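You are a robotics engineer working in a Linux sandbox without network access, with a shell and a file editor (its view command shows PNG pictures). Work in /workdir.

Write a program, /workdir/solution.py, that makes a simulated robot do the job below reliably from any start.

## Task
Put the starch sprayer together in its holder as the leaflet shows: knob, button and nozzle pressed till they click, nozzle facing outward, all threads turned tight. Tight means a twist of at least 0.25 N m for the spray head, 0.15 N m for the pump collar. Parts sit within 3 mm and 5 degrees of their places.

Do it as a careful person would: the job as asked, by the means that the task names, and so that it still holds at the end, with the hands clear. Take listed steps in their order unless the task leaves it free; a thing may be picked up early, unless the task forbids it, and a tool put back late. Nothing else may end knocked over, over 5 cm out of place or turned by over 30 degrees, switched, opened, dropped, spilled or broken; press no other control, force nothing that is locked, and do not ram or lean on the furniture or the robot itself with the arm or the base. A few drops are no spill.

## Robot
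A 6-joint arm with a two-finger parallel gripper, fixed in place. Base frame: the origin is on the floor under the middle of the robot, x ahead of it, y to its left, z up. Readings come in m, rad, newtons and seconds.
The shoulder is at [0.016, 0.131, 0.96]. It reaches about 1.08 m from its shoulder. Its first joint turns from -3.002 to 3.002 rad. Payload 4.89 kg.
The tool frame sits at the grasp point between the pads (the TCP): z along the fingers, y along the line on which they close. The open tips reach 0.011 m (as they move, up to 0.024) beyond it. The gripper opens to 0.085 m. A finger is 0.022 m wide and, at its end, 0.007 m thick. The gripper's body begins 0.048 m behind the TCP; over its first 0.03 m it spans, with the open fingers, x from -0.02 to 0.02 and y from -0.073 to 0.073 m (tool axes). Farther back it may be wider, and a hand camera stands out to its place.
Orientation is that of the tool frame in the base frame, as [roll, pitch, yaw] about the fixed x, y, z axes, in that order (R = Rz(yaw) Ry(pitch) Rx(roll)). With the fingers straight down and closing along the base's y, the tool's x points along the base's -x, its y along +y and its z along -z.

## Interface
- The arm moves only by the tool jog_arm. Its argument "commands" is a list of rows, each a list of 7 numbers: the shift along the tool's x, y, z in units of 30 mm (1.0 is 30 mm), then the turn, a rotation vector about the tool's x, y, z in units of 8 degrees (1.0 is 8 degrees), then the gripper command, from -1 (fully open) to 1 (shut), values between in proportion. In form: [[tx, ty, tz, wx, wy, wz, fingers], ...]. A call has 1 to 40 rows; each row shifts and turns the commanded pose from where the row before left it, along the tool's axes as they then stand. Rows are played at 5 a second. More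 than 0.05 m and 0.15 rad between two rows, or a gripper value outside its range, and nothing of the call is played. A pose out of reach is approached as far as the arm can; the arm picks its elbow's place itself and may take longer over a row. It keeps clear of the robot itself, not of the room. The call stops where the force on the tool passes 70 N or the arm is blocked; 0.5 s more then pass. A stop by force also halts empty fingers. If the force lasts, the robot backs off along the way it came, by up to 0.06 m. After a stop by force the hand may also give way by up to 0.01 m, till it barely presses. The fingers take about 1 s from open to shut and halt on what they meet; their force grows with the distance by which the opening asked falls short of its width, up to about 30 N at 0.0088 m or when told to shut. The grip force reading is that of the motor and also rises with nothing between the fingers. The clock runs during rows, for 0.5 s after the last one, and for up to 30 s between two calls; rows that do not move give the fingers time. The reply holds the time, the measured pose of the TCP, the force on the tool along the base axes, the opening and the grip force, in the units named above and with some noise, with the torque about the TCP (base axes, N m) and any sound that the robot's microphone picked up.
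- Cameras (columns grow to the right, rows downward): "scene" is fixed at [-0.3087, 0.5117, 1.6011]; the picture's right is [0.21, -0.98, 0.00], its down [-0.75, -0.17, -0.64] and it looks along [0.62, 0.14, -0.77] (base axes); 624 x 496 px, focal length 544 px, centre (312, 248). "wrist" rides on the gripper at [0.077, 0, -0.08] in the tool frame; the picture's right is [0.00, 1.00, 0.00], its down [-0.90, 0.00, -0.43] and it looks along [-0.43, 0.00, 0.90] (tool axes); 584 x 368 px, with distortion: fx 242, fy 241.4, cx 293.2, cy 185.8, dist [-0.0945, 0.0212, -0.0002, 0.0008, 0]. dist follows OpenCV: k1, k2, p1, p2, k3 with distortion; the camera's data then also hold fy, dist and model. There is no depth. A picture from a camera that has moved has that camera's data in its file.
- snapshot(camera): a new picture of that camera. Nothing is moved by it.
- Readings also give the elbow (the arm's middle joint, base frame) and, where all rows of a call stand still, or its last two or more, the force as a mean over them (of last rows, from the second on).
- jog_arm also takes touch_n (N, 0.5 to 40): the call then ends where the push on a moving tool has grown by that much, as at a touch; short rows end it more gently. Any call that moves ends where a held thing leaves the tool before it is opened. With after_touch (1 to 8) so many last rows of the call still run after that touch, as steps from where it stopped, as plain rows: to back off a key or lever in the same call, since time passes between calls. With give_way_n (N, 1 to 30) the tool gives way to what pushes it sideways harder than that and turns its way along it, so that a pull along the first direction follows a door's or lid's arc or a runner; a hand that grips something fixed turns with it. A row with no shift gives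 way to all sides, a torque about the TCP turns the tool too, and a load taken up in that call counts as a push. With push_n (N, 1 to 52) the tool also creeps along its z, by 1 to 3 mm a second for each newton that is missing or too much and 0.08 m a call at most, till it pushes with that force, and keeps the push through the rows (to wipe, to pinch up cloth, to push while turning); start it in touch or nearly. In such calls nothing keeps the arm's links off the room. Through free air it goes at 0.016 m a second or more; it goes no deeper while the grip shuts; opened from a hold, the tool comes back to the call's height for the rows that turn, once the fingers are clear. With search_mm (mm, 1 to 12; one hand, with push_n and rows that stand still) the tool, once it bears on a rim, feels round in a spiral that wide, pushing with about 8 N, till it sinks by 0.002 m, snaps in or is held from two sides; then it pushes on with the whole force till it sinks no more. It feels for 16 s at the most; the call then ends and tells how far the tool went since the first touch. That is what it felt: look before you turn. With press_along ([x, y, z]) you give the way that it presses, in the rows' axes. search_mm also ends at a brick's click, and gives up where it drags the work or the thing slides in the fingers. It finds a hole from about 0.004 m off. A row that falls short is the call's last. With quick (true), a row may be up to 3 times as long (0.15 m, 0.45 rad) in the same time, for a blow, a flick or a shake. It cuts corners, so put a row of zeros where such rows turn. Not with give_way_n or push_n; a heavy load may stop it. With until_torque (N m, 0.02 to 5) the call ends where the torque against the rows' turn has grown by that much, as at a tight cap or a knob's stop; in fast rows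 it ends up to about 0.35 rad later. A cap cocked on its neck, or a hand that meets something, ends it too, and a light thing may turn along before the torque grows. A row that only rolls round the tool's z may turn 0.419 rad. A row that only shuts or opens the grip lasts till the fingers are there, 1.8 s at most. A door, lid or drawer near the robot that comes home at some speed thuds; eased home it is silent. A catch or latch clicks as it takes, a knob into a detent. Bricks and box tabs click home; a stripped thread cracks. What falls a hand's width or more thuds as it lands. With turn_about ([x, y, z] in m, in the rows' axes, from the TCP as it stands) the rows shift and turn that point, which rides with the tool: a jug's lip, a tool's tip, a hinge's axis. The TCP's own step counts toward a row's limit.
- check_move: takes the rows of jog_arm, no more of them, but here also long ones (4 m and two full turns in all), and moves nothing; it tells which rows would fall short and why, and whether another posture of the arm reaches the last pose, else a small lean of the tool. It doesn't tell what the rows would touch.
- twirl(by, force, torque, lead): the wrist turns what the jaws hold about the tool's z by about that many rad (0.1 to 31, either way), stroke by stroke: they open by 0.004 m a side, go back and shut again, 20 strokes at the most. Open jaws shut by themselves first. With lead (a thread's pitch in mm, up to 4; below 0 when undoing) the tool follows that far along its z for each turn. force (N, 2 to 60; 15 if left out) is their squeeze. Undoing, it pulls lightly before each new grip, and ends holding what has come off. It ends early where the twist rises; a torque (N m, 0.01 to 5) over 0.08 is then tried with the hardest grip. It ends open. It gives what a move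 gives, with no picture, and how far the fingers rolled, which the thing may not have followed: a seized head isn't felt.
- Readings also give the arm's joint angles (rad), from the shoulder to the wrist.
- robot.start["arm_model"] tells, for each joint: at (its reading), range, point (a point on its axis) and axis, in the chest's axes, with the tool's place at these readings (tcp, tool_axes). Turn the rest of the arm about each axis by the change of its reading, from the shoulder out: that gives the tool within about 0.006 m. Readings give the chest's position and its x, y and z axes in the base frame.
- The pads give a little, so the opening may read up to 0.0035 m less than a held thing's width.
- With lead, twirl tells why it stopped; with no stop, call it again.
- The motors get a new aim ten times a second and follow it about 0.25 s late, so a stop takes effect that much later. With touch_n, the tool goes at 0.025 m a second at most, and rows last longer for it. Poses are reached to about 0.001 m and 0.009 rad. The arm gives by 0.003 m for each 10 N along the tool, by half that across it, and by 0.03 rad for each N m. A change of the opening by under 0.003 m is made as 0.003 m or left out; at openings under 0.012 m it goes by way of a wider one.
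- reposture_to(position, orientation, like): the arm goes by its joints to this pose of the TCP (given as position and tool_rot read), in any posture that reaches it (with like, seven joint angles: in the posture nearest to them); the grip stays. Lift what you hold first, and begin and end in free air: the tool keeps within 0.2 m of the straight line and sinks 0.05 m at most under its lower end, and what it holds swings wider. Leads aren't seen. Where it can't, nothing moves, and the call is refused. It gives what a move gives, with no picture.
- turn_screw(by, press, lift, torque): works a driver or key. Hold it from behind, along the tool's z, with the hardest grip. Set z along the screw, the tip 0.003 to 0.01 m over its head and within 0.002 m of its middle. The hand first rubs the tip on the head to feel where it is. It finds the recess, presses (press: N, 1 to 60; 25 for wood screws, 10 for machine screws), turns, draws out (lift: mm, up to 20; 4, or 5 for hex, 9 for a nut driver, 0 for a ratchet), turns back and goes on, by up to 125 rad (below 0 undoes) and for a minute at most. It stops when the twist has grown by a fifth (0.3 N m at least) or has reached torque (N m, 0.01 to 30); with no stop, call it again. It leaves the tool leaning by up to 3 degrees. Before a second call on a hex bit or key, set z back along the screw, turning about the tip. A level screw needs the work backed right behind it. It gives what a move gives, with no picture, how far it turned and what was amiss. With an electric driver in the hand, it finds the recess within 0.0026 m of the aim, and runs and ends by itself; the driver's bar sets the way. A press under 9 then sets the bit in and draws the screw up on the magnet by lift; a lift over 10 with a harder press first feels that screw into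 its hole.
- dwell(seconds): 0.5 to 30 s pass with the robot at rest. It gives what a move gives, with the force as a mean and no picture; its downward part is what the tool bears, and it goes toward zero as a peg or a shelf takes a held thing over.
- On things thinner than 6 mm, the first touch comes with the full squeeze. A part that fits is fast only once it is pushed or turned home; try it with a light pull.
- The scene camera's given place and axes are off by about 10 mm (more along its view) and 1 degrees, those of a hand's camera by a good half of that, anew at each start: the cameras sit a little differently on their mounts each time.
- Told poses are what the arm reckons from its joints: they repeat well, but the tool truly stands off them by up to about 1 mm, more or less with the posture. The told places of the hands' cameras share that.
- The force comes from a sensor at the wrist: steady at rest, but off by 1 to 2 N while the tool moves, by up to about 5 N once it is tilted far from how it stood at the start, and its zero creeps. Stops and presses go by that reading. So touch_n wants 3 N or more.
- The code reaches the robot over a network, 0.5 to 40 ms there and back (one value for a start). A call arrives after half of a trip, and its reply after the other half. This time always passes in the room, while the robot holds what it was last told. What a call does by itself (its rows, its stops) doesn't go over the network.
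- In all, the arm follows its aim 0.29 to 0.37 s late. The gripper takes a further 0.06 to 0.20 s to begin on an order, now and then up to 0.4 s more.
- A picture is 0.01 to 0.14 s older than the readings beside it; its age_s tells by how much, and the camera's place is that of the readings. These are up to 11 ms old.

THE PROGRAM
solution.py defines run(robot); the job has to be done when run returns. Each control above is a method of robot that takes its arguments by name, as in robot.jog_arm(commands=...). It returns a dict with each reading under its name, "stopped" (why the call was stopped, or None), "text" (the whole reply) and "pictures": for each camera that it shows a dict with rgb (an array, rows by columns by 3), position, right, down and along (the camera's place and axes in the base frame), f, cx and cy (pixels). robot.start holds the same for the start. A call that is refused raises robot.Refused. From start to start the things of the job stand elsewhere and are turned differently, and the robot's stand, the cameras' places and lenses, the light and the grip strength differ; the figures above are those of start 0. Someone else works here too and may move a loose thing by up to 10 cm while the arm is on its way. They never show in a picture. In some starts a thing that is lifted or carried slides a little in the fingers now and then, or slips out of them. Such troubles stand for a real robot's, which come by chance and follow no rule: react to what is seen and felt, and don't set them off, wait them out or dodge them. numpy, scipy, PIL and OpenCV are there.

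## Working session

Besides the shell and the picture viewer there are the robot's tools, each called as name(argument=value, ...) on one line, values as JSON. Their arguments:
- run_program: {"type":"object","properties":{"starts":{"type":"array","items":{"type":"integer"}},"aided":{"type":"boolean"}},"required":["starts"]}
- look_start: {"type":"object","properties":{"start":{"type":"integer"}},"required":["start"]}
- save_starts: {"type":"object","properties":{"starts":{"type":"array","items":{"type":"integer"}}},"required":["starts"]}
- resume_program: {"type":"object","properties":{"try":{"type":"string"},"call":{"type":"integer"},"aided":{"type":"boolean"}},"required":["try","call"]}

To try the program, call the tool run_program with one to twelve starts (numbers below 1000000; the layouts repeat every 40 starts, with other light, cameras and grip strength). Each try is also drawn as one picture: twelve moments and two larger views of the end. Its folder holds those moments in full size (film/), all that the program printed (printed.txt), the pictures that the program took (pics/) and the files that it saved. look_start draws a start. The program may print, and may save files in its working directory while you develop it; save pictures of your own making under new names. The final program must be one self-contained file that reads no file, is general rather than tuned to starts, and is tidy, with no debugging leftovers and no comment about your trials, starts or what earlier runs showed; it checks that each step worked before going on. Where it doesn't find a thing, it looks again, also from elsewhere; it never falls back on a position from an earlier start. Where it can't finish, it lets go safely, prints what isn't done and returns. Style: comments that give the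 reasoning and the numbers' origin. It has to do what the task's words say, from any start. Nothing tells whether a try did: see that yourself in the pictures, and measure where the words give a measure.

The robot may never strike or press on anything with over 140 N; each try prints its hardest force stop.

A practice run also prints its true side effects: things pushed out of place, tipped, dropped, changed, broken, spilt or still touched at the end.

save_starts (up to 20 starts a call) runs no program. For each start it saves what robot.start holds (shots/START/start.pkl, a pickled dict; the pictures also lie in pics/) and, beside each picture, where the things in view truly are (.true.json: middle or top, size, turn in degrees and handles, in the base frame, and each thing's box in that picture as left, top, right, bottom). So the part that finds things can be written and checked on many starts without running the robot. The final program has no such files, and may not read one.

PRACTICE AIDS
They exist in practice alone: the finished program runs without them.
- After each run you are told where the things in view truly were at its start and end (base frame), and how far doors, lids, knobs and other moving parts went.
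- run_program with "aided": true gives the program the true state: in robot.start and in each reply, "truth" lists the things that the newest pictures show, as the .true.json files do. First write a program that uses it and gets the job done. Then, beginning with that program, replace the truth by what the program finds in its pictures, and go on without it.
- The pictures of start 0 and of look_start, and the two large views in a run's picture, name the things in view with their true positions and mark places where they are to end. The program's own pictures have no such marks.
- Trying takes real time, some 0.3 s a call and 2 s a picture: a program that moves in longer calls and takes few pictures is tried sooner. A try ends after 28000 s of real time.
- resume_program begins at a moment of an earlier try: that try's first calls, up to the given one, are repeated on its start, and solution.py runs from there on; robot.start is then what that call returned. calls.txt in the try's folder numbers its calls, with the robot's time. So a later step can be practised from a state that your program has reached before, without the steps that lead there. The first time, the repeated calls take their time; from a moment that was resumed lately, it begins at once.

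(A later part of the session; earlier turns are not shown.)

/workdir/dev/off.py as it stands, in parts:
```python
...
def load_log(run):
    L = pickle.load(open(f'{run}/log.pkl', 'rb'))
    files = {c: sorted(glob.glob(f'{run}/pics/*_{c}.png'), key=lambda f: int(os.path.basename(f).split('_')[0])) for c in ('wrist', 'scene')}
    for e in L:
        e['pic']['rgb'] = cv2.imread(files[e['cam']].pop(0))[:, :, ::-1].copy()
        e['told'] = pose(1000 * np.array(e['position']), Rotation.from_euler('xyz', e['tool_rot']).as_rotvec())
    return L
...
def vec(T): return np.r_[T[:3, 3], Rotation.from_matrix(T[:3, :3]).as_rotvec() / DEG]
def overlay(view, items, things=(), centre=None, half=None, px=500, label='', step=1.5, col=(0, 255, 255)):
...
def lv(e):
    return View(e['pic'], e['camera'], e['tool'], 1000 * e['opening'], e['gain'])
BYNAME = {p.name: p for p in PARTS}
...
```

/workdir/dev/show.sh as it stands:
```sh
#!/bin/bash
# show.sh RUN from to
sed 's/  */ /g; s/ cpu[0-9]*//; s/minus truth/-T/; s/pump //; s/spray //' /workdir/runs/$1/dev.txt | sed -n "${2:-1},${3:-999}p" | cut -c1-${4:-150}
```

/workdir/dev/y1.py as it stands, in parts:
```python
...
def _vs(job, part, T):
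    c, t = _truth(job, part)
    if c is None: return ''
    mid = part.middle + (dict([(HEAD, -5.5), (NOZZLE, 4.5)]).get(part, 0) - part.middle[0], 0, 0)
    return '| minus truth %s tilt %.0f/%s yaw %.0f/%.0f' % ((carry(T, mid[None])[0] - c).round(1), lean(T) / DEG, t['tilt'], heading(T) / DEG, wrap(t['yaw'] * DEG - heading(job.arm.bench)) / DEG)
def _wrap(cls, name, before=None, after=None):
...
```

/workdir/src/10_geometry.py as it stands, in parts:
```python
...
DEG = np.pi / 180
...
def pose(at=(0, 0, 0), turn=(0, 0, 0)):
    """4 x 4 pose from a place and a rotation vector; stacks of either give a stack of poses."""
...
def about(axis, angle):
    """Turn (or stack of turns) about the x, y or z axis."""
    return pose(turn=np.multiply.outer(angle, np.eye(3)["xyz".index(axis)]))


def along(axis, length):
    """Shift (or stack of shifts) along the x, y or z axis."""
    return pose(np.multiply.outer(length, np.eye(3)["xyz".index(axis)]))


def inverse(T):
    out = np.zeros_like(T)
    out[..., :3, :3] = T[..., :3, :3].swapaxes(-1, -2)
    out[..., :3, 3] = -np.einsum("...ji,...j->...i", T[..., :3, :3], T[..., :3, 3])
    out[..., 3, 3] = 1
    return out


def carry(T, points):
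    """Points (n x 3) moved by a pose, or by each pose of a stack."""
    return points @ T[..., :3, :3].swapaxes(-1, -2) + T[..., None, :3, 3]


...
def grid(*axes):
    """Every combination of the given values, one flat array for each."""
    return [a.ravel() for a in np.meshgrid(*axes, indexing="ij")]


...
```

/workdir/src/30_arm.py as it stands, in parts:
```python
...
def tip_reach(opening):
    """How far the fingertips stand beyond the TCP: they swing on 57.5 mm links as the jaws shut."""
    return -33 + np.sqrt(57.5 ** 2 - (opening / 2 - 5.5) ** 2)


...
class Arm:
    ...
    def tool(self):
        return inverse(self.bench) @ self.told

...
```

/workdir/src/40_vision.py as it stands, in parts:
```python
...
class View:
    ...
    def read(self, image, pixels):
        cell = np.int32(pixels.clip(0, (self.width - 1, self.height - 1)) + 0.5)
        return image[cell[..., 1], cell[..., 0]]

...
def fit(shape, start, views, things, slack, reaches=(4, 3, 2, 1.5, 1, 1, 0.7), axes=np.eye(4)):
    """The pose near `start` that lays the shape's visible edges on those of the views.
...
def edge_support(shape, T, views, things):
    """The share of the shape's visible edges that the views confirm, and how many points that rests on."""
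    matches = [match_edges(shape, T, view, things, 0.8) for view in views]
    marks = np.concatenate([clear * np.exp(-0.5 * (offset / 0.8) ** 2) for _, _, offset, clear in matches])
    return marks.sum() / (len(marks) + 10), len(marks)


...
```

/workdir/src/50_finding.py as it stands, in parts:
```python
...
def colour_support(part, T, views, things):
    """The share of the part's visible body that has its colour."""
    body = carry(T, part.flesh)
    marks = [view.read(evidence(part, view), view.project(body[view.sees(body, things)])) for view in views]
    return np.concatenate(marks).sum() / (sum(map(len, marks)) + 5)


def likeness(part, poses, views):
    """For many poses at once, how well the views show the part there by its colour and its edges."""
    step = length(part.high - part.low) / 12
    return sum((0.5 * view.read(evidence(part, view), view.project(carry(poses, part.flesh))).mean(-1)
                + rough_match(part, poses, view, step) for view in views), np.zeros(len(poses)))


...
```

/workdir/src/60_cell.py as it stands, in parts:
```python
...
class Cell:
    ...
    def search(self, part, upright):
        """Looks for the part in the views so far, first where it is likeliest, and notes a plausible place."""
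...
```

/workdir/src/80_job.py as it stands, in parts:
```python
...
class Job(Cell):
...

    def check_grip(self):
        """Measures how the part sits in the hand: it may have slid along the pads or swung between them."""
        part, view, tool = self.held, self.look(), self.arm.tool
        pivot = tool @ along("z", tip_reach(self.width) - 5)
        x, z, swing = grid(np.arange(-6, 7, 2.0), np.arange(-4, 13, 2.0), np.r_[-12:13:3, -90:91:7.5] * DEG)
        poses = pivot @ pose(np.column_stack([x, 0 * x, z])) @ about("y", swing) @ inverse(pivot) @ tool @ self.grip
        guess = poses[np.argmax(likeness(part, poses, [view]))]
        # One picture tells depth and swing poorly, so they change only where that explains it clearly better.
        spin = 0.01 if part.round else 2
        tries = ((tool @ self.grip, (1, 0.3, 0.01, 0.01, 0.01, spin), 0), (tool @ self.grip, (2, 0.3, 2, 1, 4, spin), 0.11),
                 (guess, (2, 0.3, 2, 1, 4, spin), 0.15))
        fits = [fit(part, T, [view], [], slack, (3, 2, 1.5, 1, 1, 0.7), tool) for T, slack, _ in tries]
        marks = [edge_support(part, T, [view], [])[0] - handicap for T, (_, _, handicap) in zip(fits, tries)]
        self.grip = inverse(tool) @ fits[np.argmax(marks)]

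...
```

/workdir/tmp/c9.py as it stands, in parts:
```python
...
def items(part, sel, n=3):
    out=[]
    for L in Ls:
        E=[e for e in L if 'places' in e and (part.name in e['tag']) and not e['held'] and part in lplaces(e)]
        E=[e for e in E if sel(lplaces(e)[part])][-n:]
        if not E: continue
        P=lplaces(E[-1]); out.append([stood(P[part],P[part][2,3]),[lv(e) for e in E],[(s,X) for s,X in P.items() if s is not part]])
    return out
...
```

```bash
cd /workdir; dev/show.sh 023_start210 | tail -32; echo; dev/show.sh 023_start214 | sed -n '20,130p' | cut -c1-135
```

```text
[311 525s] approach True [-0. 0.3 0.5] F [-1.1 -0.6 2.2] part [ 1.1 0. 145.8]
[321 537s] bottle 1.5 -0.4 -0.1 -0.2 -0.3 -1.3 true [ 1.2 -0.7 63.4] head 1.0 -0.2 101.9 0.4 0.2 -1.5
[321 537s] inspect collar -0.5 0.1 147.8 0.9 2.0 -0.0 q 0.22 | -T [-1.4 0.7 1.1] tilt 2/0 yaw 0/59
[321 537s] screw
[327 546s] approach True [-0.4 0.3 -0.2] F [ 0.1 -0.1 0. ]
 twirl the twist at the wrist rose to the torque asked for 12.497 7 None [-0.05 -0.08 0. ]
[337 620s] bottle 0.1 0.4 0.4 -0.2 -0.3 0.6 true [ 0.2 0.3 63.4] head -0.3 0.5 102.4 0.4 0.2 0.3
[337 620s] inspect collar -0.2 0.4 139.3 1.2 -1.4 -0.0 q 0.53 | -T [-0.6 -0.1 -1.5] tilt 2/0 yaw -0/49
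[347 633s] inspect knob -167.9 -123.8 0.0 -0.0 0.0 31.2 q 0.53 | -T [-1. -1.1 0.1] tilt 0/0 yaw 31/140
[347 633s] pick knob tilt 0 cost 1.1 open 54 w 36
[355 643s] approach True [-0.4 0.1 -0.5] F [-0.8 0.5 0.1]
[358 648s] held 36.0
[358 648s] insert
[362 652s] grip change [-0.3 0.2 -0. ] [ 0. 0. -0.] | -T [ 0.1 0. -1. ] tilt 0/0 yaw -15/134
[367 660s] approach False [0.8 0.7 1.7] F [-0.8 0.1 1.6] part [ 0.9 -0.7 169.1]
[375 671s] push True F [-0. 1.1 5.1] part [ 0.8 -0.5 168.1]
[384 682s] bottle 0.4 0.3 0.8 -0.1 -0.3 0.4 true [ 0.2 0.3 63.4] head -0.0 0.4 102.8 0.4 0.2 0.2
[384 682s] inspect knob -0.1 -0.9 169.9 -1.6 1.8 0.0 q 0.55 | -T [0.1 0.2 1. ] tilt 2/0 yaw -0/134
[394 694s] inspect thumb button -276.5 -21.7 0.0 0.0 0.0 162.0 q 0.69 | -T [-0.6 -0.1 -0. ] tilt 0/0 yaw 162/132
[394 694s] pick thumb button tilt 0 cost 1.7 open 35 w 17
[402 704s] approach True [-0. 0.6 0.9] F [-0.1 0. 0.4]
[405 709s] held 17.3
[405 709s] insert
[409 713s] grip change [ 3.2 0.1 -4.6] [ 0.1 -30. -0. ] | -T [-2.8 -0.7 3.7] tilt 30/2 yaw -34/102
[409 713s] insert TROUBLE as it sits in the hand, the thumb button can't be put there
[409 713s] recover
[473 820s] stock 18
[473 820s] inspect TROUBLE the thumb button is nowhere to be seen
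[473 820s] recover
[522 905s] stock 18
[522 905s] inspect TROUBLE the thumb button is nowhere to be seen
[522 905s] recover

[113 172s] approach True [ 0.1 -0.3 0.7] F [0.4 0.4 0.8] part [ 0.000e+00 -1.000e-01 1.203e+02]
[122 183s] bottle 0.3 -0.1 -0.1 -0.1 -0.1 0.0 true [-0.1 0.7 63.5]
[122 183s] inspect sealing ring 1.0 0.2 115.7 -1.6 -1.7 -0.0 q 0.65 | -T [0.3 0.3 1.2] tilt 2/0 yaw 0/9
[133 208s] inspect collar -82.8 -29.1 0.0 -0.0 -0.0 21.8 q 0.36 | -T [ 0.7 -0. -0.9] tilt 0/0 yaw 22/174
[133 208s] restage
[133 208s] pick collar tilt 0 cost 1.6 open 58 w 40
[141 217s] approach True [ 1. -0.4 0.6] F [-0.2 -0.2 0.9]
[144 221s] held 39.9
[144 221s] put_down
[149 227s] grip change [ 0.4 -0.2 0. ] [0. 0. 0.] | -T [ 0.3 0.1 -0.8] tilt 0/0 yaw 20/172
[152 231s] approach False [-0.3 -0.5 0.8] F [1.3 0.9 1.7] part [-1.003e+02 -2.506e+02 -2.000e-01]
[165 248s] inspect head -3.1 135.2 0.0 -0.0 -0.0 122.9 q 0.56 | -T [ 0.1 -0.2 -0.5] tilt 0/0 yaw 123/123
[165 248s] pick head tilt 0 cost 2.7 open 50 w 32
[173 261s] approach True [-0.6 -0.4 0.1] F [0.6 0.1 0. ]
[176 265s] held 31.1
[176 265s] insert
[180 272s] grip change [0.2 0. 0. ] [-0. 0. -0.] | -T [ 0. -0.2 -0.6] tilt 0/0 yaw 10/10
[185 279s] approach False [ 0.2 -0.6 11.3] F [ 0.6 0.4 -0.5] part [ 0.2 -0.7 120.2]
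[189 284s] approach False [ 0.2 0.1 12. ] F [ 0.6 -0.5 -0.4] part [ 1.5 -0. 120.9]
[193 288s] approach False [ 0.2 0.2 11.4] F [ 0.6 -0.7 0.7] part [ 0.6 1.2 120.3]
[197 293s] approach False [ 0.1 -0.2 12.4] F [1.3 0.4 1.6] part [ -0.9 0.4 121.3]
[201 297s] approach False [ 0.5 -0. 12. ] F [ 0.8 -0.3 0.1] part [ -0.3 -0.6 120.9]
[205 302s] approach False [ 0.1 0.4 12.2] F [1.6 0.1 0.5] part [ 0.9 -0.6 121.1]
[209 307s] approach False [ 0.3 -0.6 12.1] F [ 0.3 -0.7 0.2] part [ 2.7 -0.2 121. ]
[213 311s] approach False [-0.2 0.6 11.6] F [0.9 0.5 0.8] part [ 1.6 2.3 120.5]
[217 316s] approach False [-0.2 1. 11.8] F [1.4 0.4 1.5] part [-1.000e-01 3.500e+00 1.207e+02]
[221 321s] approach False [-0. 0.2 12.1] F [0.6 0.2 1. ] part [ -1.6 2.1 121. ]
[225 326s] approach False [-0.6 0.1 12.3] F [ 0.3 -0.3 0.5] part [ -3. 0.2 121.2]
[229 330s] approach False [-0.7 0.5 12.3] F [ 1.1 -0.1 0.8] part [ -2.7 -1.5 121.2]
[233 335s] approach False [ 0.1 0.6 12.3] F [0.6 0.7 1.5] part [ 0.3 -1.7 121.2]
[237 339s] approach False [-0.2 -0.6 12.4] F [-0.1 -0.2 1.6] part [ 1.4 -2.4 121.3]
[239 342s] insert TROUBLE the head catches 19 mm over its seat
[239 342s] recover
[239 342s] put_down
[243 346s] grip change [ 0. -0.1 0. ] [ 0. -0. -0.2] | -T [-0.4 -0.2 0. ] tilt 0/2 yaw -20/-24
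[246 350s] approach False [0.1 0.4 1.8] F [1.5 0.6 0.9] part [ 165.2 -251.3 0.8]
[268 378s] stock 6 head:165,-251,1/0 collar:-100,-251,-0/0
[283 397s] inspect head 165.2 -251.6 0.0 -0.0 -0.0 -24.7 q 0.55 | -T [ 0.1 0.1 -0.5] tilt 0/0 yaw -25/-25
[283 397s] pick head tilt 0 cost 3.1 open 50 w 32
[291 410s] approach True [-0.1 0.1 0.7] F [ 1. -0.3 0.1]
[296 419s] pick TROUBLE the head left the fingers
[296 419s] recover
[315 446s] stock 6 head:169,-245,0/0 collar:-100,-251,-0/0
[330 470s] inspect head 169.2 -245.0 0.0 0.0 0.0 -16.6 q 0.56 | -T [ 0.4 -0.4 -0.5] tilt 0/0 yaw -17/-17
[330 470s] pick head tilt 0 cost 3.1 open 50 w 32
[338 483s] approach True [-0.1 0.2 0.7] F [0.8 0.5 0.9]
[341 487s] held 31.1
[341 487s] insert
[345 491s] grip change [-0.1 0.2 -0. ] [-0. -0. 0.4] | -T [-0.3 -0. -0.8] tilt 0/0 yaw 10/10
[350 501s] approach True [-0.5 0.3 1.3] F [ 1.1 -0.4 1.3] part [ -0.5 0.7 110.2]
[360 512s] bottle 0.3 -0.1 -0.1 -0.1 -0.1 0.0 true [-0.1 0.7 63.5]
[360 512s] inspect head -0.6 0.5 110.6 0.3 0.2 10.2 q 0.61 | -T [-0.2 0.1 0.1] tilt 0/0 yaw 10/10
[360 512s] screw
[365 523s] approach True [-0.1 0.3 -1. ] F [0.8 0.4 0.8]
 twirl the twist at the wrist rose to the torque asked for 13.038 7 None [0.08 0.1 0. ]
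[375 598s] bottle 0.3 -0.1 -0.1 -0.1 -0.1 0.0 true [-0.1 0.7 63.5]
[375 598s] inspect head 0.1 0.2 102.3 0.2 0.0 1.7 q 0.61 | -T [-0.4 -0. -0.2] tilt 0/0 yaw 2/2
[385 609s] inspect barrel 23.5 -130.2 0.0 -0.0 -0.0 19.4 q 0.40 | -T [ 0.1 -0.1 -0. ] tilt 0/0 yaw 19/81
[385 609s] pick barrel tilt 0 cost 2.3 open 48 w 30
[393 621s] approach True [ 0.4 -0.1 -0.1] F [0.7 0.1 1.2]
[396 625s] held 29.0
[396 625s] insert
[400 629s] grip change [-0.2 0. -0. ] [-0. 0. 0.] | -T [ 0.9 0.4 -0.5] tilt 0/0 yaw 0/82
[408 654s] approach True [ 0.4 -0.6 0.6] F [ 0. -0.6 2.9] part [ 0.3 -0.3 67.5]
[418 666s] bottle 0.3 -0.2 0.2 -0.1 -0.0 0.1 true [-0.1 0.7 63.5] head 0.1 0.2 102.2 0.2 0.1 1.8
[418 666s] inspect barrel -0.0 -0.0 64.3 0.0 0.0 -0.0 q 0.60 | -T [ 0. 0.6 -0.8] tilt 0/0 yaw -0/79
[428 676s] inspect plunger -150.1 119.9 6.0 -0.0 0.0 -0.0 q 0.41 | -T [ 0. 0.6 -0.4] tilt 0/0 yaw -0/0
[428 676s] pick plunger tilt 0 cost 1.1 open 27 w 9
[434 684s] approach True [-0. -0. 0.] F [ 0.7 -0.7 1.4]
[437 688s] held 8.8
[437 688s] insert
[442 693s] grip change [ 0.4 -0.1 0. ] [ 0. -0. -0.] | -T [-0.8 -0.2 -0.6] tilt 0/0 yaw -15/-15
[451 719s] approach True [0.6 0.5 0.8] F [ 0.5 -0.5 2.6] part [ 1.1 0.5 70. ]
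[461 731s] bottle 0.2 -0.3 0.2 -0.1 0.0 0.3 true [-0.1 0.7 63.5] head 0.2 0.0 102.2 0.1 0.1 2.0
[461 731s] inspect plunger 0.5 0.6 70.1 0.2 0.6 -0.0 q 0.44 | -T [-0.3 -0.3 -0.3] tilt 1/0 yaw 0/-14
[476 749s] inspect collar -100.0 -250.9 0.0 -0.0 0.0 -64.7 q 0.40 | -T [ 0.1 0.2 -0.9] tilt 0/0 yaw -65/172
[476 749s] pick collar tilt 0 cost 2.6 open 58 w 40
[484 763s] approach True [-0.2 0.6 0.4] F [ 0.6 -0.2 0.8]
[487 768s] held 39.5
[487 768s] insert
[491 772s] grip change [-0.3 0. -0. ] [ 0. 0. -0.] | -T [-0.3 -0.2 -1.1] tilt 0/0 yaw 0/172
[497 785s] approach False [ 0.4 -0.4 6.9] F [ 1. -0.3 1.4] part [ 2. -0.3 152.1]
[501 790s] approach False [-0.3 0.4 7. ] F [ 0.8 -0.1 1.6] part [ 2.5 0.7 152.2]
[505 794s] approach False [-0. 0. 7.] F [ 0.2 -0.1 1.6] part [ 2. 1.4 152.2]
[509 799s] approach False [-0.2 0.3 7.3] F [1. 0.3 0.9] part [ 0.4 1.5 152.5]
[513 804s] approach False [-0. -0. 7.] F [ 0.4 -0.1 1.3] part [ 0.6 -0.4 152.2]
[517 808s] approach False [ 0.4 -0.2 7. ] F [ 0.2 -0.2 1.1] part [ 2.4 -1.2 152.2]
[521 813s] approach False [-0.4 -0. 9.9] F [-0.4 0.6 -0.3] part [ 3.9 0.2 155.1]
[525 817s] approach False [-0.2 -0.2 10. ] F [0.2 0.5 1.1] part [ 3.2 1.8 155.2]
[529 823s] approach False [0.4 0.2 7.2] F [0.3 0.1 1.3] part [ 2. 3. 152.4]
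[533 827s] approach False [ 0.4 -0. 7.2] F [0.9 0.4 0.8] part [ 0.2 2. 152.4]
[537 832s] approach False [-0.2 0.2 7.1] F [-0.2 0.2 0.2] part [ -1.2 0.4 152.3]
[541 837s] approach False [0.1 0.8 6.7] F [ 0.4 -0.6 1. ] part [ -0.2 -0.9 151.9]
[545 841s] approach False [0.5 0.4 7. ] F [ 0.7 -0.1 1.4] part [ 2.1 -2. 152.2]
[549 846s] approach False [-0.4 -0.1 9.8] F [0.5 0.2 0.8] part [ 3.1 -1.7 155. ]
[551 848s] insert TROUBLE the collar catches 15 mm over its seat
[551 848s] recover
[551 848s] put_down
[555 853s] grip change [-0. 0.2 -0. ] [-0. -0. 0.] | -T [-0.3 0.6 -1.4] tilt 0/0 yaw -0/172
[558 857s] approach True [0.6 0.3 1.1] F [0.1 0.1 3.5] part [-7.940e+01 -2.497e+02 1.000e-01]
[580 886s] stock 6 collar:-79,-250,0/0
[595 906s] inspect collar -79.3 -249.8 0.0 0.0 0.0 -0.0 q 0.38 | -T [-0.3 -0.1 -0.9] tilt 0/0 yaw -0/172
[595 906s] pick collar tilt 0 cost 2.7 open 58 w 40
[603 919s] approach True [ 0. -0.1 0. ] F [0.8 0.6 0.7]
[606 924s] held 39.9
[606 924s] insert
[610 928s] grip change [-0. 0.2 0. ] [-0. 0. 0.] | -T [ 0.3 0.6 -0.7] tilt 0/0 yaw 0/172
[616 939s] approach False [-0.2 1. 18.2] F [0.8 0.4 1.2] part [ 1.4 1.1 163.4]
[620 946s] approach False [-0.6 0. 7.3] F [0.8 0.1 2.1] part [ 2.1 0.3 152.5]
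[624 951s] approach False [-0.4 -0.6 7.4] F [1.3 0.4 1.4] part [ 1.7 0.8 152.6]
[628 956s] approach False [-0. -0.2 1.2] F [ 0.2 -0.1 0.6] part [ 0.4 0.7 146.4]
```

View /workdir/runs/023_start210/film.png

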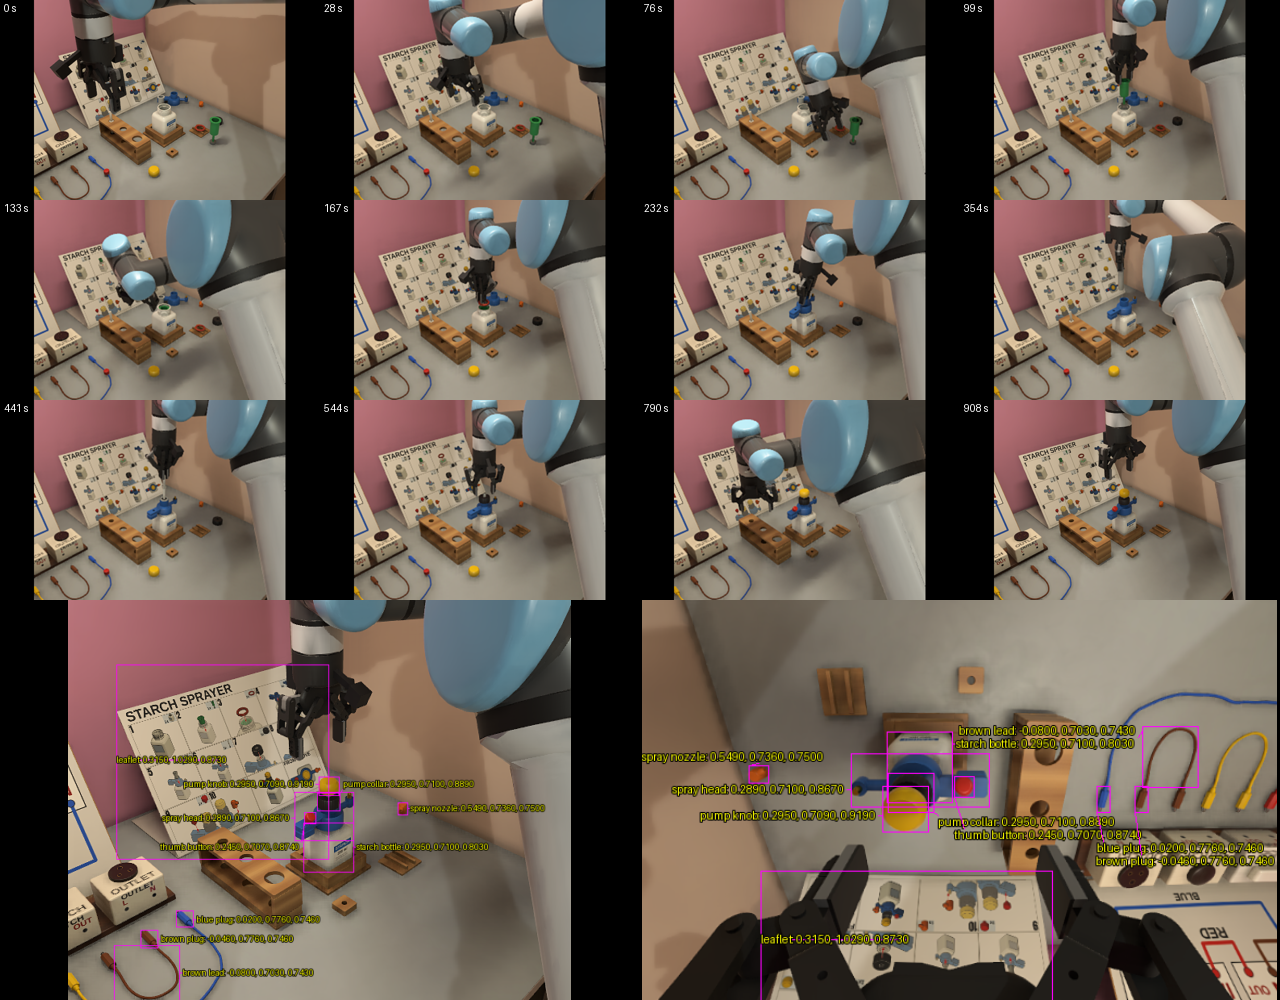

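```bash
cd /workdir; cat > dev/hops.py <<'EOF'
import sys,re,glob
for d in sorted(glob.glob('/workdir/runs/%s_*'%sys.argv[1])):
    out=[];cur=None;name=''
    for l in open(d+'/dev.txt'):
        m=re.search(r'\] pick \w+ (\w+) tilt',l)
        if m: name=m.group(1)
        if re.search(r'\] insert$',l.strip()): cur=[name,[]]; out.append(cur)
        elif re.search(r'\] (inspect|recover|screw|press|put_down)',l): cur=None
        elif cur is not None and 'approach' in l:
            cur[1].append(float(re.search(r'part \[(.*)\]',l).group(1).split()[2]))
    print(d[-8:],' '.join('%s:%s'%(n[:4],len(z) if len(z)<2 else '%d(%s)'%(len(z),','.join(dict.fromkeys('%.0f'%x for x in z[:-1])))) for n,z in out))
EOF
python dev/hops.py 023; grep -h "grip change" runs/023_*/dev.txt | awk '{print}' | sed 's/  */ /g; s/ cpu[0-9]*//; s/minus truth/-T/' | grep -E "tilt ([3-9]|[0-9][0-9])/|/([3-9]|[0-9][0-9]) yaw"; grep -h -B3 -A3 "TROUBLE" runs/023_start2{05,16,26}/dev.txt | sed 's/  */ /g; s/ cpu[0-9]*//; s/minus truth/-T/' | cut -c1-140
```

```text
start205 tube:3(63,64) ring:1 head:1 barr:1 plun:1 coll:1 knob:1 butt:1 nozz:1
start208 tube:1 ring:1 head:1 barr:1 plun:1 coll:1 knob:1 butt:1 nozz:1
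start210 tube:1 ring:1 head:1 barr:3(147) plun:1 coll:3(152) knob:1 butt:0
start213 tube:1 ring:1 head:3(121) barr:2(147) plun:1 coll:1 knob:1 butt:1 nozz:1
start214 tube:1 ring:1 head:14(120,121) head:1 barr:1 plun:1 coll:14(152,155) coll:4(163,152,153) knob:1 butt:1 nozz:1
start216 tube:1 ring:1 head:1 barr:1 plun:1 coll:2(153) knob:1 butt:1 nozz:1
start225 tube:2(63) ring:1 head:1 barr:1 plun:1 coll:1 knob:1 butt:1 nozz:1
start226 tube:1 ring:1 head:6(122,121) barr:2(147) plun:1 coll:2(152) knob:1 butt:1 nozz:1
[489 802s] grip change [1.1 0. 0.2] [-0.1 -3.2 0.2] | -T [-1.1 -0.7 -1.9] tilt 3/4 yaw -0/-3
[409 713s] grip change [ 3.2 0.1 -4.6] [ 0.1 -30. -0. ] | -T [-2.8 -0.7 3.7] tilt 30/2 yaw -34/102
[148 213s] grip change [0.2 0.1 0.2] [ 0.4 -2.3 -0.7] | -T [-0.9 -0.1 -0.4] tilt 2/3 yaw 11/13
[421 708s] inspect thumb button -50.6 -0.2 120.2 -1.1 2.4 -0.0 q 0.71 | -T [ 0.1 -0.2 -0.5] tilt 3/0 yaw -0/81
[431 718s] inspect spray nozzle -18.5 -140.8 0.0 -0.0 -0.0 -97.2 q 0.68 | -T [0.1 0.2 0.5] tilt 0/0 yaw -97/-96
[431 718s] pick spray nozzle tilt 0 cost 1.7 open 36 w 18
[437 726s] pick TROUBLE the spray nozzle is not under the hand as expected
[437 726s] recover
[458 754s] stock 6 nozzle:-103,-159,0/0
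[473 777s] inspect spray nozzle -103.3 -159.2 0.0 -0.0 -0.0 -109.6 q 0.59 | -T [0.6 0.5 0.5] tilt 0/0 yaw -110/-109
--
[248 428s] approach True [0.1 0.7 0.8] F [-0.4 -1.4 0.4] part [-0.4 1.1 67.5]
[258 439s] bottle -0.4 -0.9 0.6 -0.0 -0.2 0.1 true [ 0.3 0. 63.7] head -0.3 -0.1 102.6 0.2 0.2 1.2
[258 439s] inspect pump barrel 0.2 1.3 64.8 0.6 -0.2 0.0 q 0.44 | -T [ 0.5 0. -0.4] tilt 1/0 yaw 0/74
[268 451s] inspect TROUBLE the pump plunger is not where it was thought to be
[268 451s] recover
[288 475s] stock 8 plunger:-150,120,6/0 nozzle:17,-234,-0/0
[303 498s] inspect pump plunger -150.2 120.1 6.0 -0.0 -0.0 0.0 q 0.23 | -T [ 0.3 0.6 -0.6] tilt 0/0 yaw 0/0
--
[386 685s] push True F [0.7 1.1 4.3] part [ -0.8 0.3 168. ]
[395 696s] bottle -1.0 1.3 0.7 0.2 -0.2 -0.5 true [ 0.6 -0.4 63.6] head -0.7 0.4 102.7 -0.2 0.3 0.8
[395 696s] inspect pump knob -1.0 1.0 168.4 -0.3 0.5 -0.0 q 0.30 | -T [-0.6 0.4 -0.7] tilt 1/0 yaw -0/-69
[396 697s] inspect TROUBLE no clear way for the arm
[396 697s] recover
[412 720s] stock 7
[425 745s] inspect thumb button -29.5 90.1 0.0 -0.0 0.0 39.8 q 0.63 | -T [-0.1 0.5 -0.2] tilt 0/0 yaw 40/-148
```

```bash
cd /workdir; cat > dev/qs.py <<'EOF'
import sys,re,glob,collections
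Q=collections.defaultdict(list)
for run in sys.argv[1:]:
  for d in sorted(glob.glob('/workdir/runs/%s_*'%run)):
    for l in open(d+'/dev.txt'):
        m=re.search(r'\] inspect \w+ (\w+) (\S+) (\S+) (\S+) .* q (\S+)',l)
        if m: Q[m.group(1)+('@' if float(m.group(4))>10.5 and abs(float(m.group(2)))<70 and abs(float(m.group(3)))<20 else '')].append(int(100*float(m.group(5))))
for k,v in sorted(Q.items()): print(k,sorted(v)[:14])
EOF
python dev/qs.py 023; grep -h -A4 -E "\] inspect spray head.* 1(09|10|11)\.[0-9] " runs/023_*/dev.txt | grep -E "twirl|inspect|bottle" | sed 's/  */ /g; s/ cpu[0-9]*//; s/minus truth/-T/' | sed -E 's/.*(yaw .*)/\1/; s/.*asked for//' | paste - - - | cut -c1-150; cat tmp/c8.py
```

```text
barrel [25, 30, 33, 34, 38, 40, 42, 47]
barrel@ [42, 44, 45, 48, 49, 49, 52, 60]
button [50, 63, 64, 65, 66, 67, 69, 73, 75]
button@ [54, 63, 64, 64, 69, 71, 73]
collar [30, 36, 38, 40, 40, 41, 43, 51, 51, 52]
collar@ [22, 22, 27, 28, 36, 40, 43, 44, 45, 45, 46, 46, 46, 51]
head [53, 53, 54, 55, 55, 56, 56, 56, 61, 61]
head@ [48, 49, 50, 54, 55, 55, 55, 57, 57, 59, 60, 61, 61, 61]
knob [37, 37, 41, 46, 47, 53, 59, 64]
knob@ [30, 30, 33, 41, 45, 46, 49, 55]
nozzle [49, 49, 53, 56, 56, 59, 59, 64, 68]
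nozzle@ [37, 50, 53, 56, 57, 60, 61]
plunger [23, 28, 28, 32, 35, 36, 37, 41]
plunger@ [23, 24, 30, 32, 34, 36, 39, 44]
ring [51, 57, 57, 59, 60, 63, 69, 71]
ring@ [56, 57, 61, 62, 64, 65, 65, 67]
tube [30, 30, 35, 35, 35, 38, 41, 42]
tube@ [34, 44, 46, 49, 54, 59, 61, 61]
yaw 10/10	 13.247 7 None [-0.05 -0.03 -0.02]	[186 312s] bottle 0.4 -0.1 0.3 -0.1 -0.3 0.0 true [-0.8 -1.2 63. ]
yaw 10/10	 12.933 7 None [ 0.06 -0.03 0.03]	[212 367s] bottle 0.5 0.8 0.2 -0.0 -0.0 -0.0 true [ 0.9 0.7 64.1]
yaw 9/9	 12.933 7 None [ 0.03 -0.11 0.01]	[178 326s] bottle 0.2 0.3 0.3 -0.0 -0.2 0.0 true [ 0.2 0.3 63.4]
yaw 10/10	 12.95 8 None [ 0.01 -0.04 -0.01]	[187 343s] bottle -0.0 0.1 -0.5 -0.0 -0.0 0.0 true [-0.6 -0.2 63.2]
yaw 10/10	 13.038 7 None [0.08 0.1 0. ]	[375 598s] bottle 0.3 -0.1 -0.1 -0.1 -0.1 0.0 true [-0.1 0.7 63.5]
yaw 10/10	 13.404 8 None [ 0.08 -0.03 -0.01]	[214 372s] bottle -0.8 -0.7 -0.3 -0.0 -0.2 0.0 true [ 0.3 0. 63.7]
yaw 10/10	 12.881 7 None [ 0.05 -0.07 0.02]	[185 322s] bottle 0.3 -0.3 -0.2 -0.1 -0.0 0.0 true [ 0.7 -0.9 62.5]
yaw 13/13	 12.846 7 None [-0.07 -0.04 0.01]	[196 337s] bottle -0.4 0.5 -0.0 0.0 -0.1 0.0 true [ 0.6 -0.4 63.6]
exec(open('/workdir/dev/off.py').read())
# c8.py part half run:idx,idx ...   (idx = n-th picture whose tag names the part)
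part=[p for p in PARTS if sys.argv[1] in p.name][0]; half=float(sys.argv[2]); ims=[]; im2=[]
for a in sys.argv[3:]:
    run,ks=a.split(':'); L=load_log('runs/'+run); E=[e for e in L if 'places' in e and (part.name in e['tag'] or e['held']==part.name)]
    print(run,[(k,e['n'],e['tag'].split()[0][:5]) for k,e in enumerate(E)][:24])
    for k in map(int,ks.split(',')):
        e=E[k]; v=lv(e); P=lplaces(e); T=e['tool']@e['grip'] if e['held'] else P[part]; th=[(s,X) for s,X in P.items() if s is not part]
        c=carry(T,part.middle[None])[0]; tr=ltruth(e,part)
        if tr: print('  ',k,'belief',c,'true',tr[0],tr[1])
        if part is PLUNGER and not e['held']: c=carry(T,np.array([[0,0,88.]]))[0]
        ims.append(overlay(v,[],centre=c,half=half,px=300,label='%s %d'%(run[-2:],k)))
        im2.append(overlay(v,[(part,T)],th,centre=c,half=half,px=300,step=3,label='%.2f %.2f'%(edge_support(part,T,[v],th)[0],colour_support(part,T,[v],th))))
cv2.imwrite('tmp/c1.png',np.vstack([np.hstack(ims),np.hstack(im2)]))
```

```bash
cd /workdir; export OMP_NUM_THREADS=1 OPENBLAS_NUM_THREADS=1; python tmp/c8.py plunger 45 023_start216:0,1,2,3,4 | cut -c1-300; dev/show.sh 023_start225 | grep -E "bottle|head" | cut -c1-130 | head -12
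```

```text
023_start216 [(0, 263, 'inspe'), (1, 268, 'inspe'), (2, 293, 'inspe'), (3, 298, 'inspe'), (4, 303, 'inspe'), (5, 308, 'pick'), (6, 317, 'check'), (7, 333, 'inspe'), (8, 336, 'inspe')]
   0 belief [-150.04  119.45   60.1 ] true [-150.42  119.46   60.74] 0
   1 belief [-150.04  119.45   60.1 ] true [-150.42  119.46   60.74] 0
   2 belief [-150.29  119.63   60.1 ] true [-150.42  119.46   60.74] 0
   3 belief [-150.29  119.63   60.1 ] true [-150.42  119.46   60.74] 0
   4 belief [-150.29  119.63   60.1 ] true [-150.42  119.46   60.74] 0
[33 43s] stock 9 tube:-213,49,-0/0 ring:110,-85,13/0 head:67,132,0/0 barrel:-75,-157,-0/0 plunger:-150,119,6/0 collar:220,136,0/0 
[40 62s] bottle -0.1 -0.2 0.5 -0.1 -0.1 0.0 true [ 0.7 -0.9 62.5]
[88 139s] bottle 0.6 -0.6 0.2 -0.1 -0.1 -0.0 true [ 0.7 -0.9 62.5]
[129 190s] bottle 0.3 -0.3 -0.2 -0.1 -0.0 0.0 true [ 0.7 -0.9 62.5]
[139 199s] inspect head 67.0 131.5 0.0 0.0 -0.0 -165.8 q 0.55 | -T [0.2 0. 0.5] tilt 0/0 yaw -166/-166
[139 199s] pick head tilt 0 cost 2.9 open 50 w 32
[169 244s] bottle 0.3 -0.3 -0.2 -0.1 -0.0 0.0 true [-0.7 -0.9 62.5]
[169 244s] inspect head -0.7 -0.2 110.4 0.2 -0.1 9.6 q 0.58 | -T [-0.5 0.4 0.9] tilt 0/0 yaw 10/10
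[185 322s] bottle 0.3 -0.3 -0.2 -0.1 -0.0 0.0 true [ 0.7 -0.9 62.5]
[185 322s] inspect head -0.2 0.1 102.2 0.5 0.2 -0.5 q 0.61 | -T [-0.7 0.8 0.7] tilt 1/0 yaw -0/0
[227 387s] bottle 0.5 -0.2 0.4 -0.1 -0.0 -0.4 true [ 0.7 -0.9 62.5] head -0.0 0.1 102.4 0.5 0.2 -0.8
[269 452s] bottle 0.9 0.2 0.3 -0.1 -0.1 -0.4 true [ 0.7 -0.9 62.5] head 0.3 0.5 102.3 0.5 0.2 -0.9
```

View /workdir/tmp/c1.png

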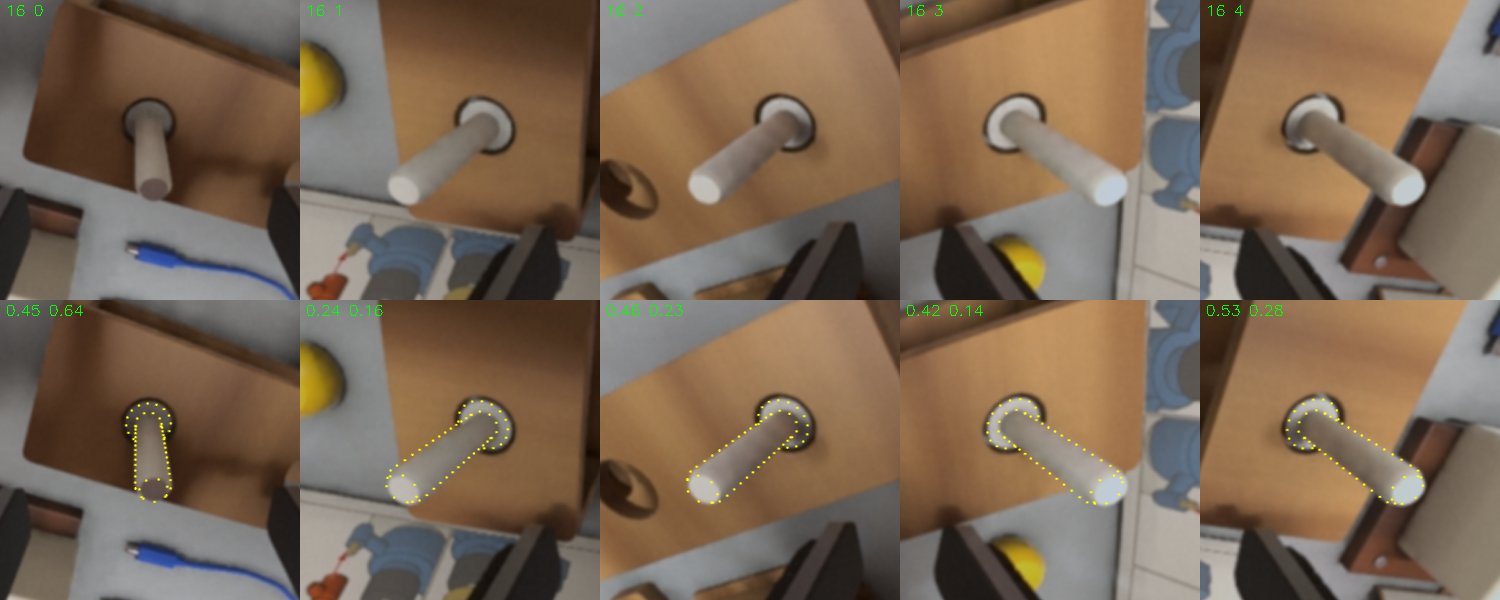

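```bash
cd /workdir; export OMP_NUM_THREADS=1 OPENBLAS_NUM_THREADS=1; cat > tmp/d2.py <<'EOF'
exec(open('/workdir/dev/off.py').read())
ims=[];im2=[]
for run in sys.argv[2:]:
    L=load_log('runs/'+run)
    for e in L:
        if e['tag'].startswith('check_grip') and sys.argv[1] in e['held']:
            part=BYNAME[e['held']]; view=lv(e); tool=e['tool']; grip=e['grip']; width=1000*e['opening']
            pivot = tool @ along("z", tip_reach(width) - 5)
            x, z, swing = grid(np.arange(-6, 7, 2.0), np.arange(-4, 13, 2.0), np.r_[-12:13:3, -90:91:7.5] * DEG)
            poses = pivot @ pose(np.column_stack([x, 0 * x, z])) @ about("y", swing) @ inverse(pivot) @ tool @ grip
            guess = poses[np.argmax(likeness(part, poses, [view]))]
            spin = 0.01 if part.round else 2
            tries = ((tool @ grip, (1, 0.3, 0.01, 0.01, 0.01, spin), 0), (tool @ grip, (2, 0.3, 2, 1, 4, spin), 0.11),(guess, (2, 0.3, 2, 1, 4, spin), 0.15))
            fits = [fit(part, T, [view], [], slack, (3, 2, 1.5, 1, 1, 0.7), tool) for T, slack, _ in tries]
            m=[edge_support(part,T,[view],[]) for T in fits]; c=carry(tool@grip,part.middle[None])[0]
            print(run,['%.2f/%d c%.2f'%(*k,colour_support(part,T,[view],[(part,T)][:0])) for k,T in zip(m,fits)], vec(inverse(tool@grip)@fits[2]).round(0))
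            ims.append(overlay(view,[(part,fits[0])],centre=c,half=30,px=300,step=2,label=run[-3:])); im2.append(overlay(view,[(part,fits[2])],centre=c,half=30,px=300,step=2))
cv2.imwrite('tmp/c1.png',np.vstack([np.hstack(ims),np.hstack(im2)]))
EOF
python tmp/d2.py button 023_start210 023_start205 023_start208 023_start213 023_start214;  dev/show.sh 023_start225 | grep -E "bottle|twirl|push" | cut -c1-130 | tail -9
```

```text
023_start210 ['0.37/22 c0.87', '0.47/22 c0.88', '0.53/33 c0.86'] [  1.   1.   6.  19. -23.   0.]
023_start205 ['0.58/27 c0.82', '0.57/27 c0.82', '0.54/23 c0.81'] [-1.  0.  2. -1. -3.  0.]
023_start208 ['0.63/23 c0.87', '0.65/23 c0.87', '0.62/24 c0.88'] [-2.  2.  6. 21. 18.  0.]
023_start208 ['0.46/24 c0.87', '0.47/24 c0.87', '0.44/25 c0.87'] [-1. -0.  0. -1.  2.  0.]
023_start213 ['0.61/25 c0.86', '0.61/25 c0.86', '0.61/25 c0.86'] [-0.  0.  0. -0. -0. -0.]
023_start214 ['0.64/26 c0.81', '0.67/28 c0.81', '0.68/24 c0.82'] [-1.  2. -1.  2.  1.  0.]
[309 509s] bottle 0.6 -0.5 0.5 -0.1 -0.0 -0.7 true [ 0. -0.2 62.5] head 0.1 -0.1 102.5 0.5 0.2 -1.2
 twirl the twist at the wrist rose to the torque asked for 12.427 7 None [-0.04 -0.04 0.01]
[323 590s] bottle 0.9 -0.2 0.3 -0.1 -0.1 -1.7 true [ 0.7 -0.9 62.5] head 0.2 0.2 102.3 0.5 0.1 -2.2
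[360 640s] push True F [0.5 0.5 2.8] part [ 0.6 -0.6 168.1]
[369 650s] bottle 0.7 -0.3 0.5 -0.1 -0.1 -1.9 true [ 0.7 -0.9 62.5] head 0.0 0.1 102.5 0.5 0.1 -2.3
[403 692s] push True F [0.5 0.3 0.8] part [-49.7 2. 120.1]
[412 703s] bottle 0.6 -0.3 0.4 -0.1 -0.1 -2.1 true [ 0. -0.2 62.5] head -0.1 0.1 102.4 0.5 0.1 -2.6
[454 764s] push True F [1. 0.5 2.7] part [ 55.7 -2.7 131.7]
[465 776s] bottle 0.3 0.2 -0.2 -0.1 -0.1 -1.9 true [ 0.7 0.5 62.5] head -0.4 0.5 101.8 0.5 0.1 -2.4
```

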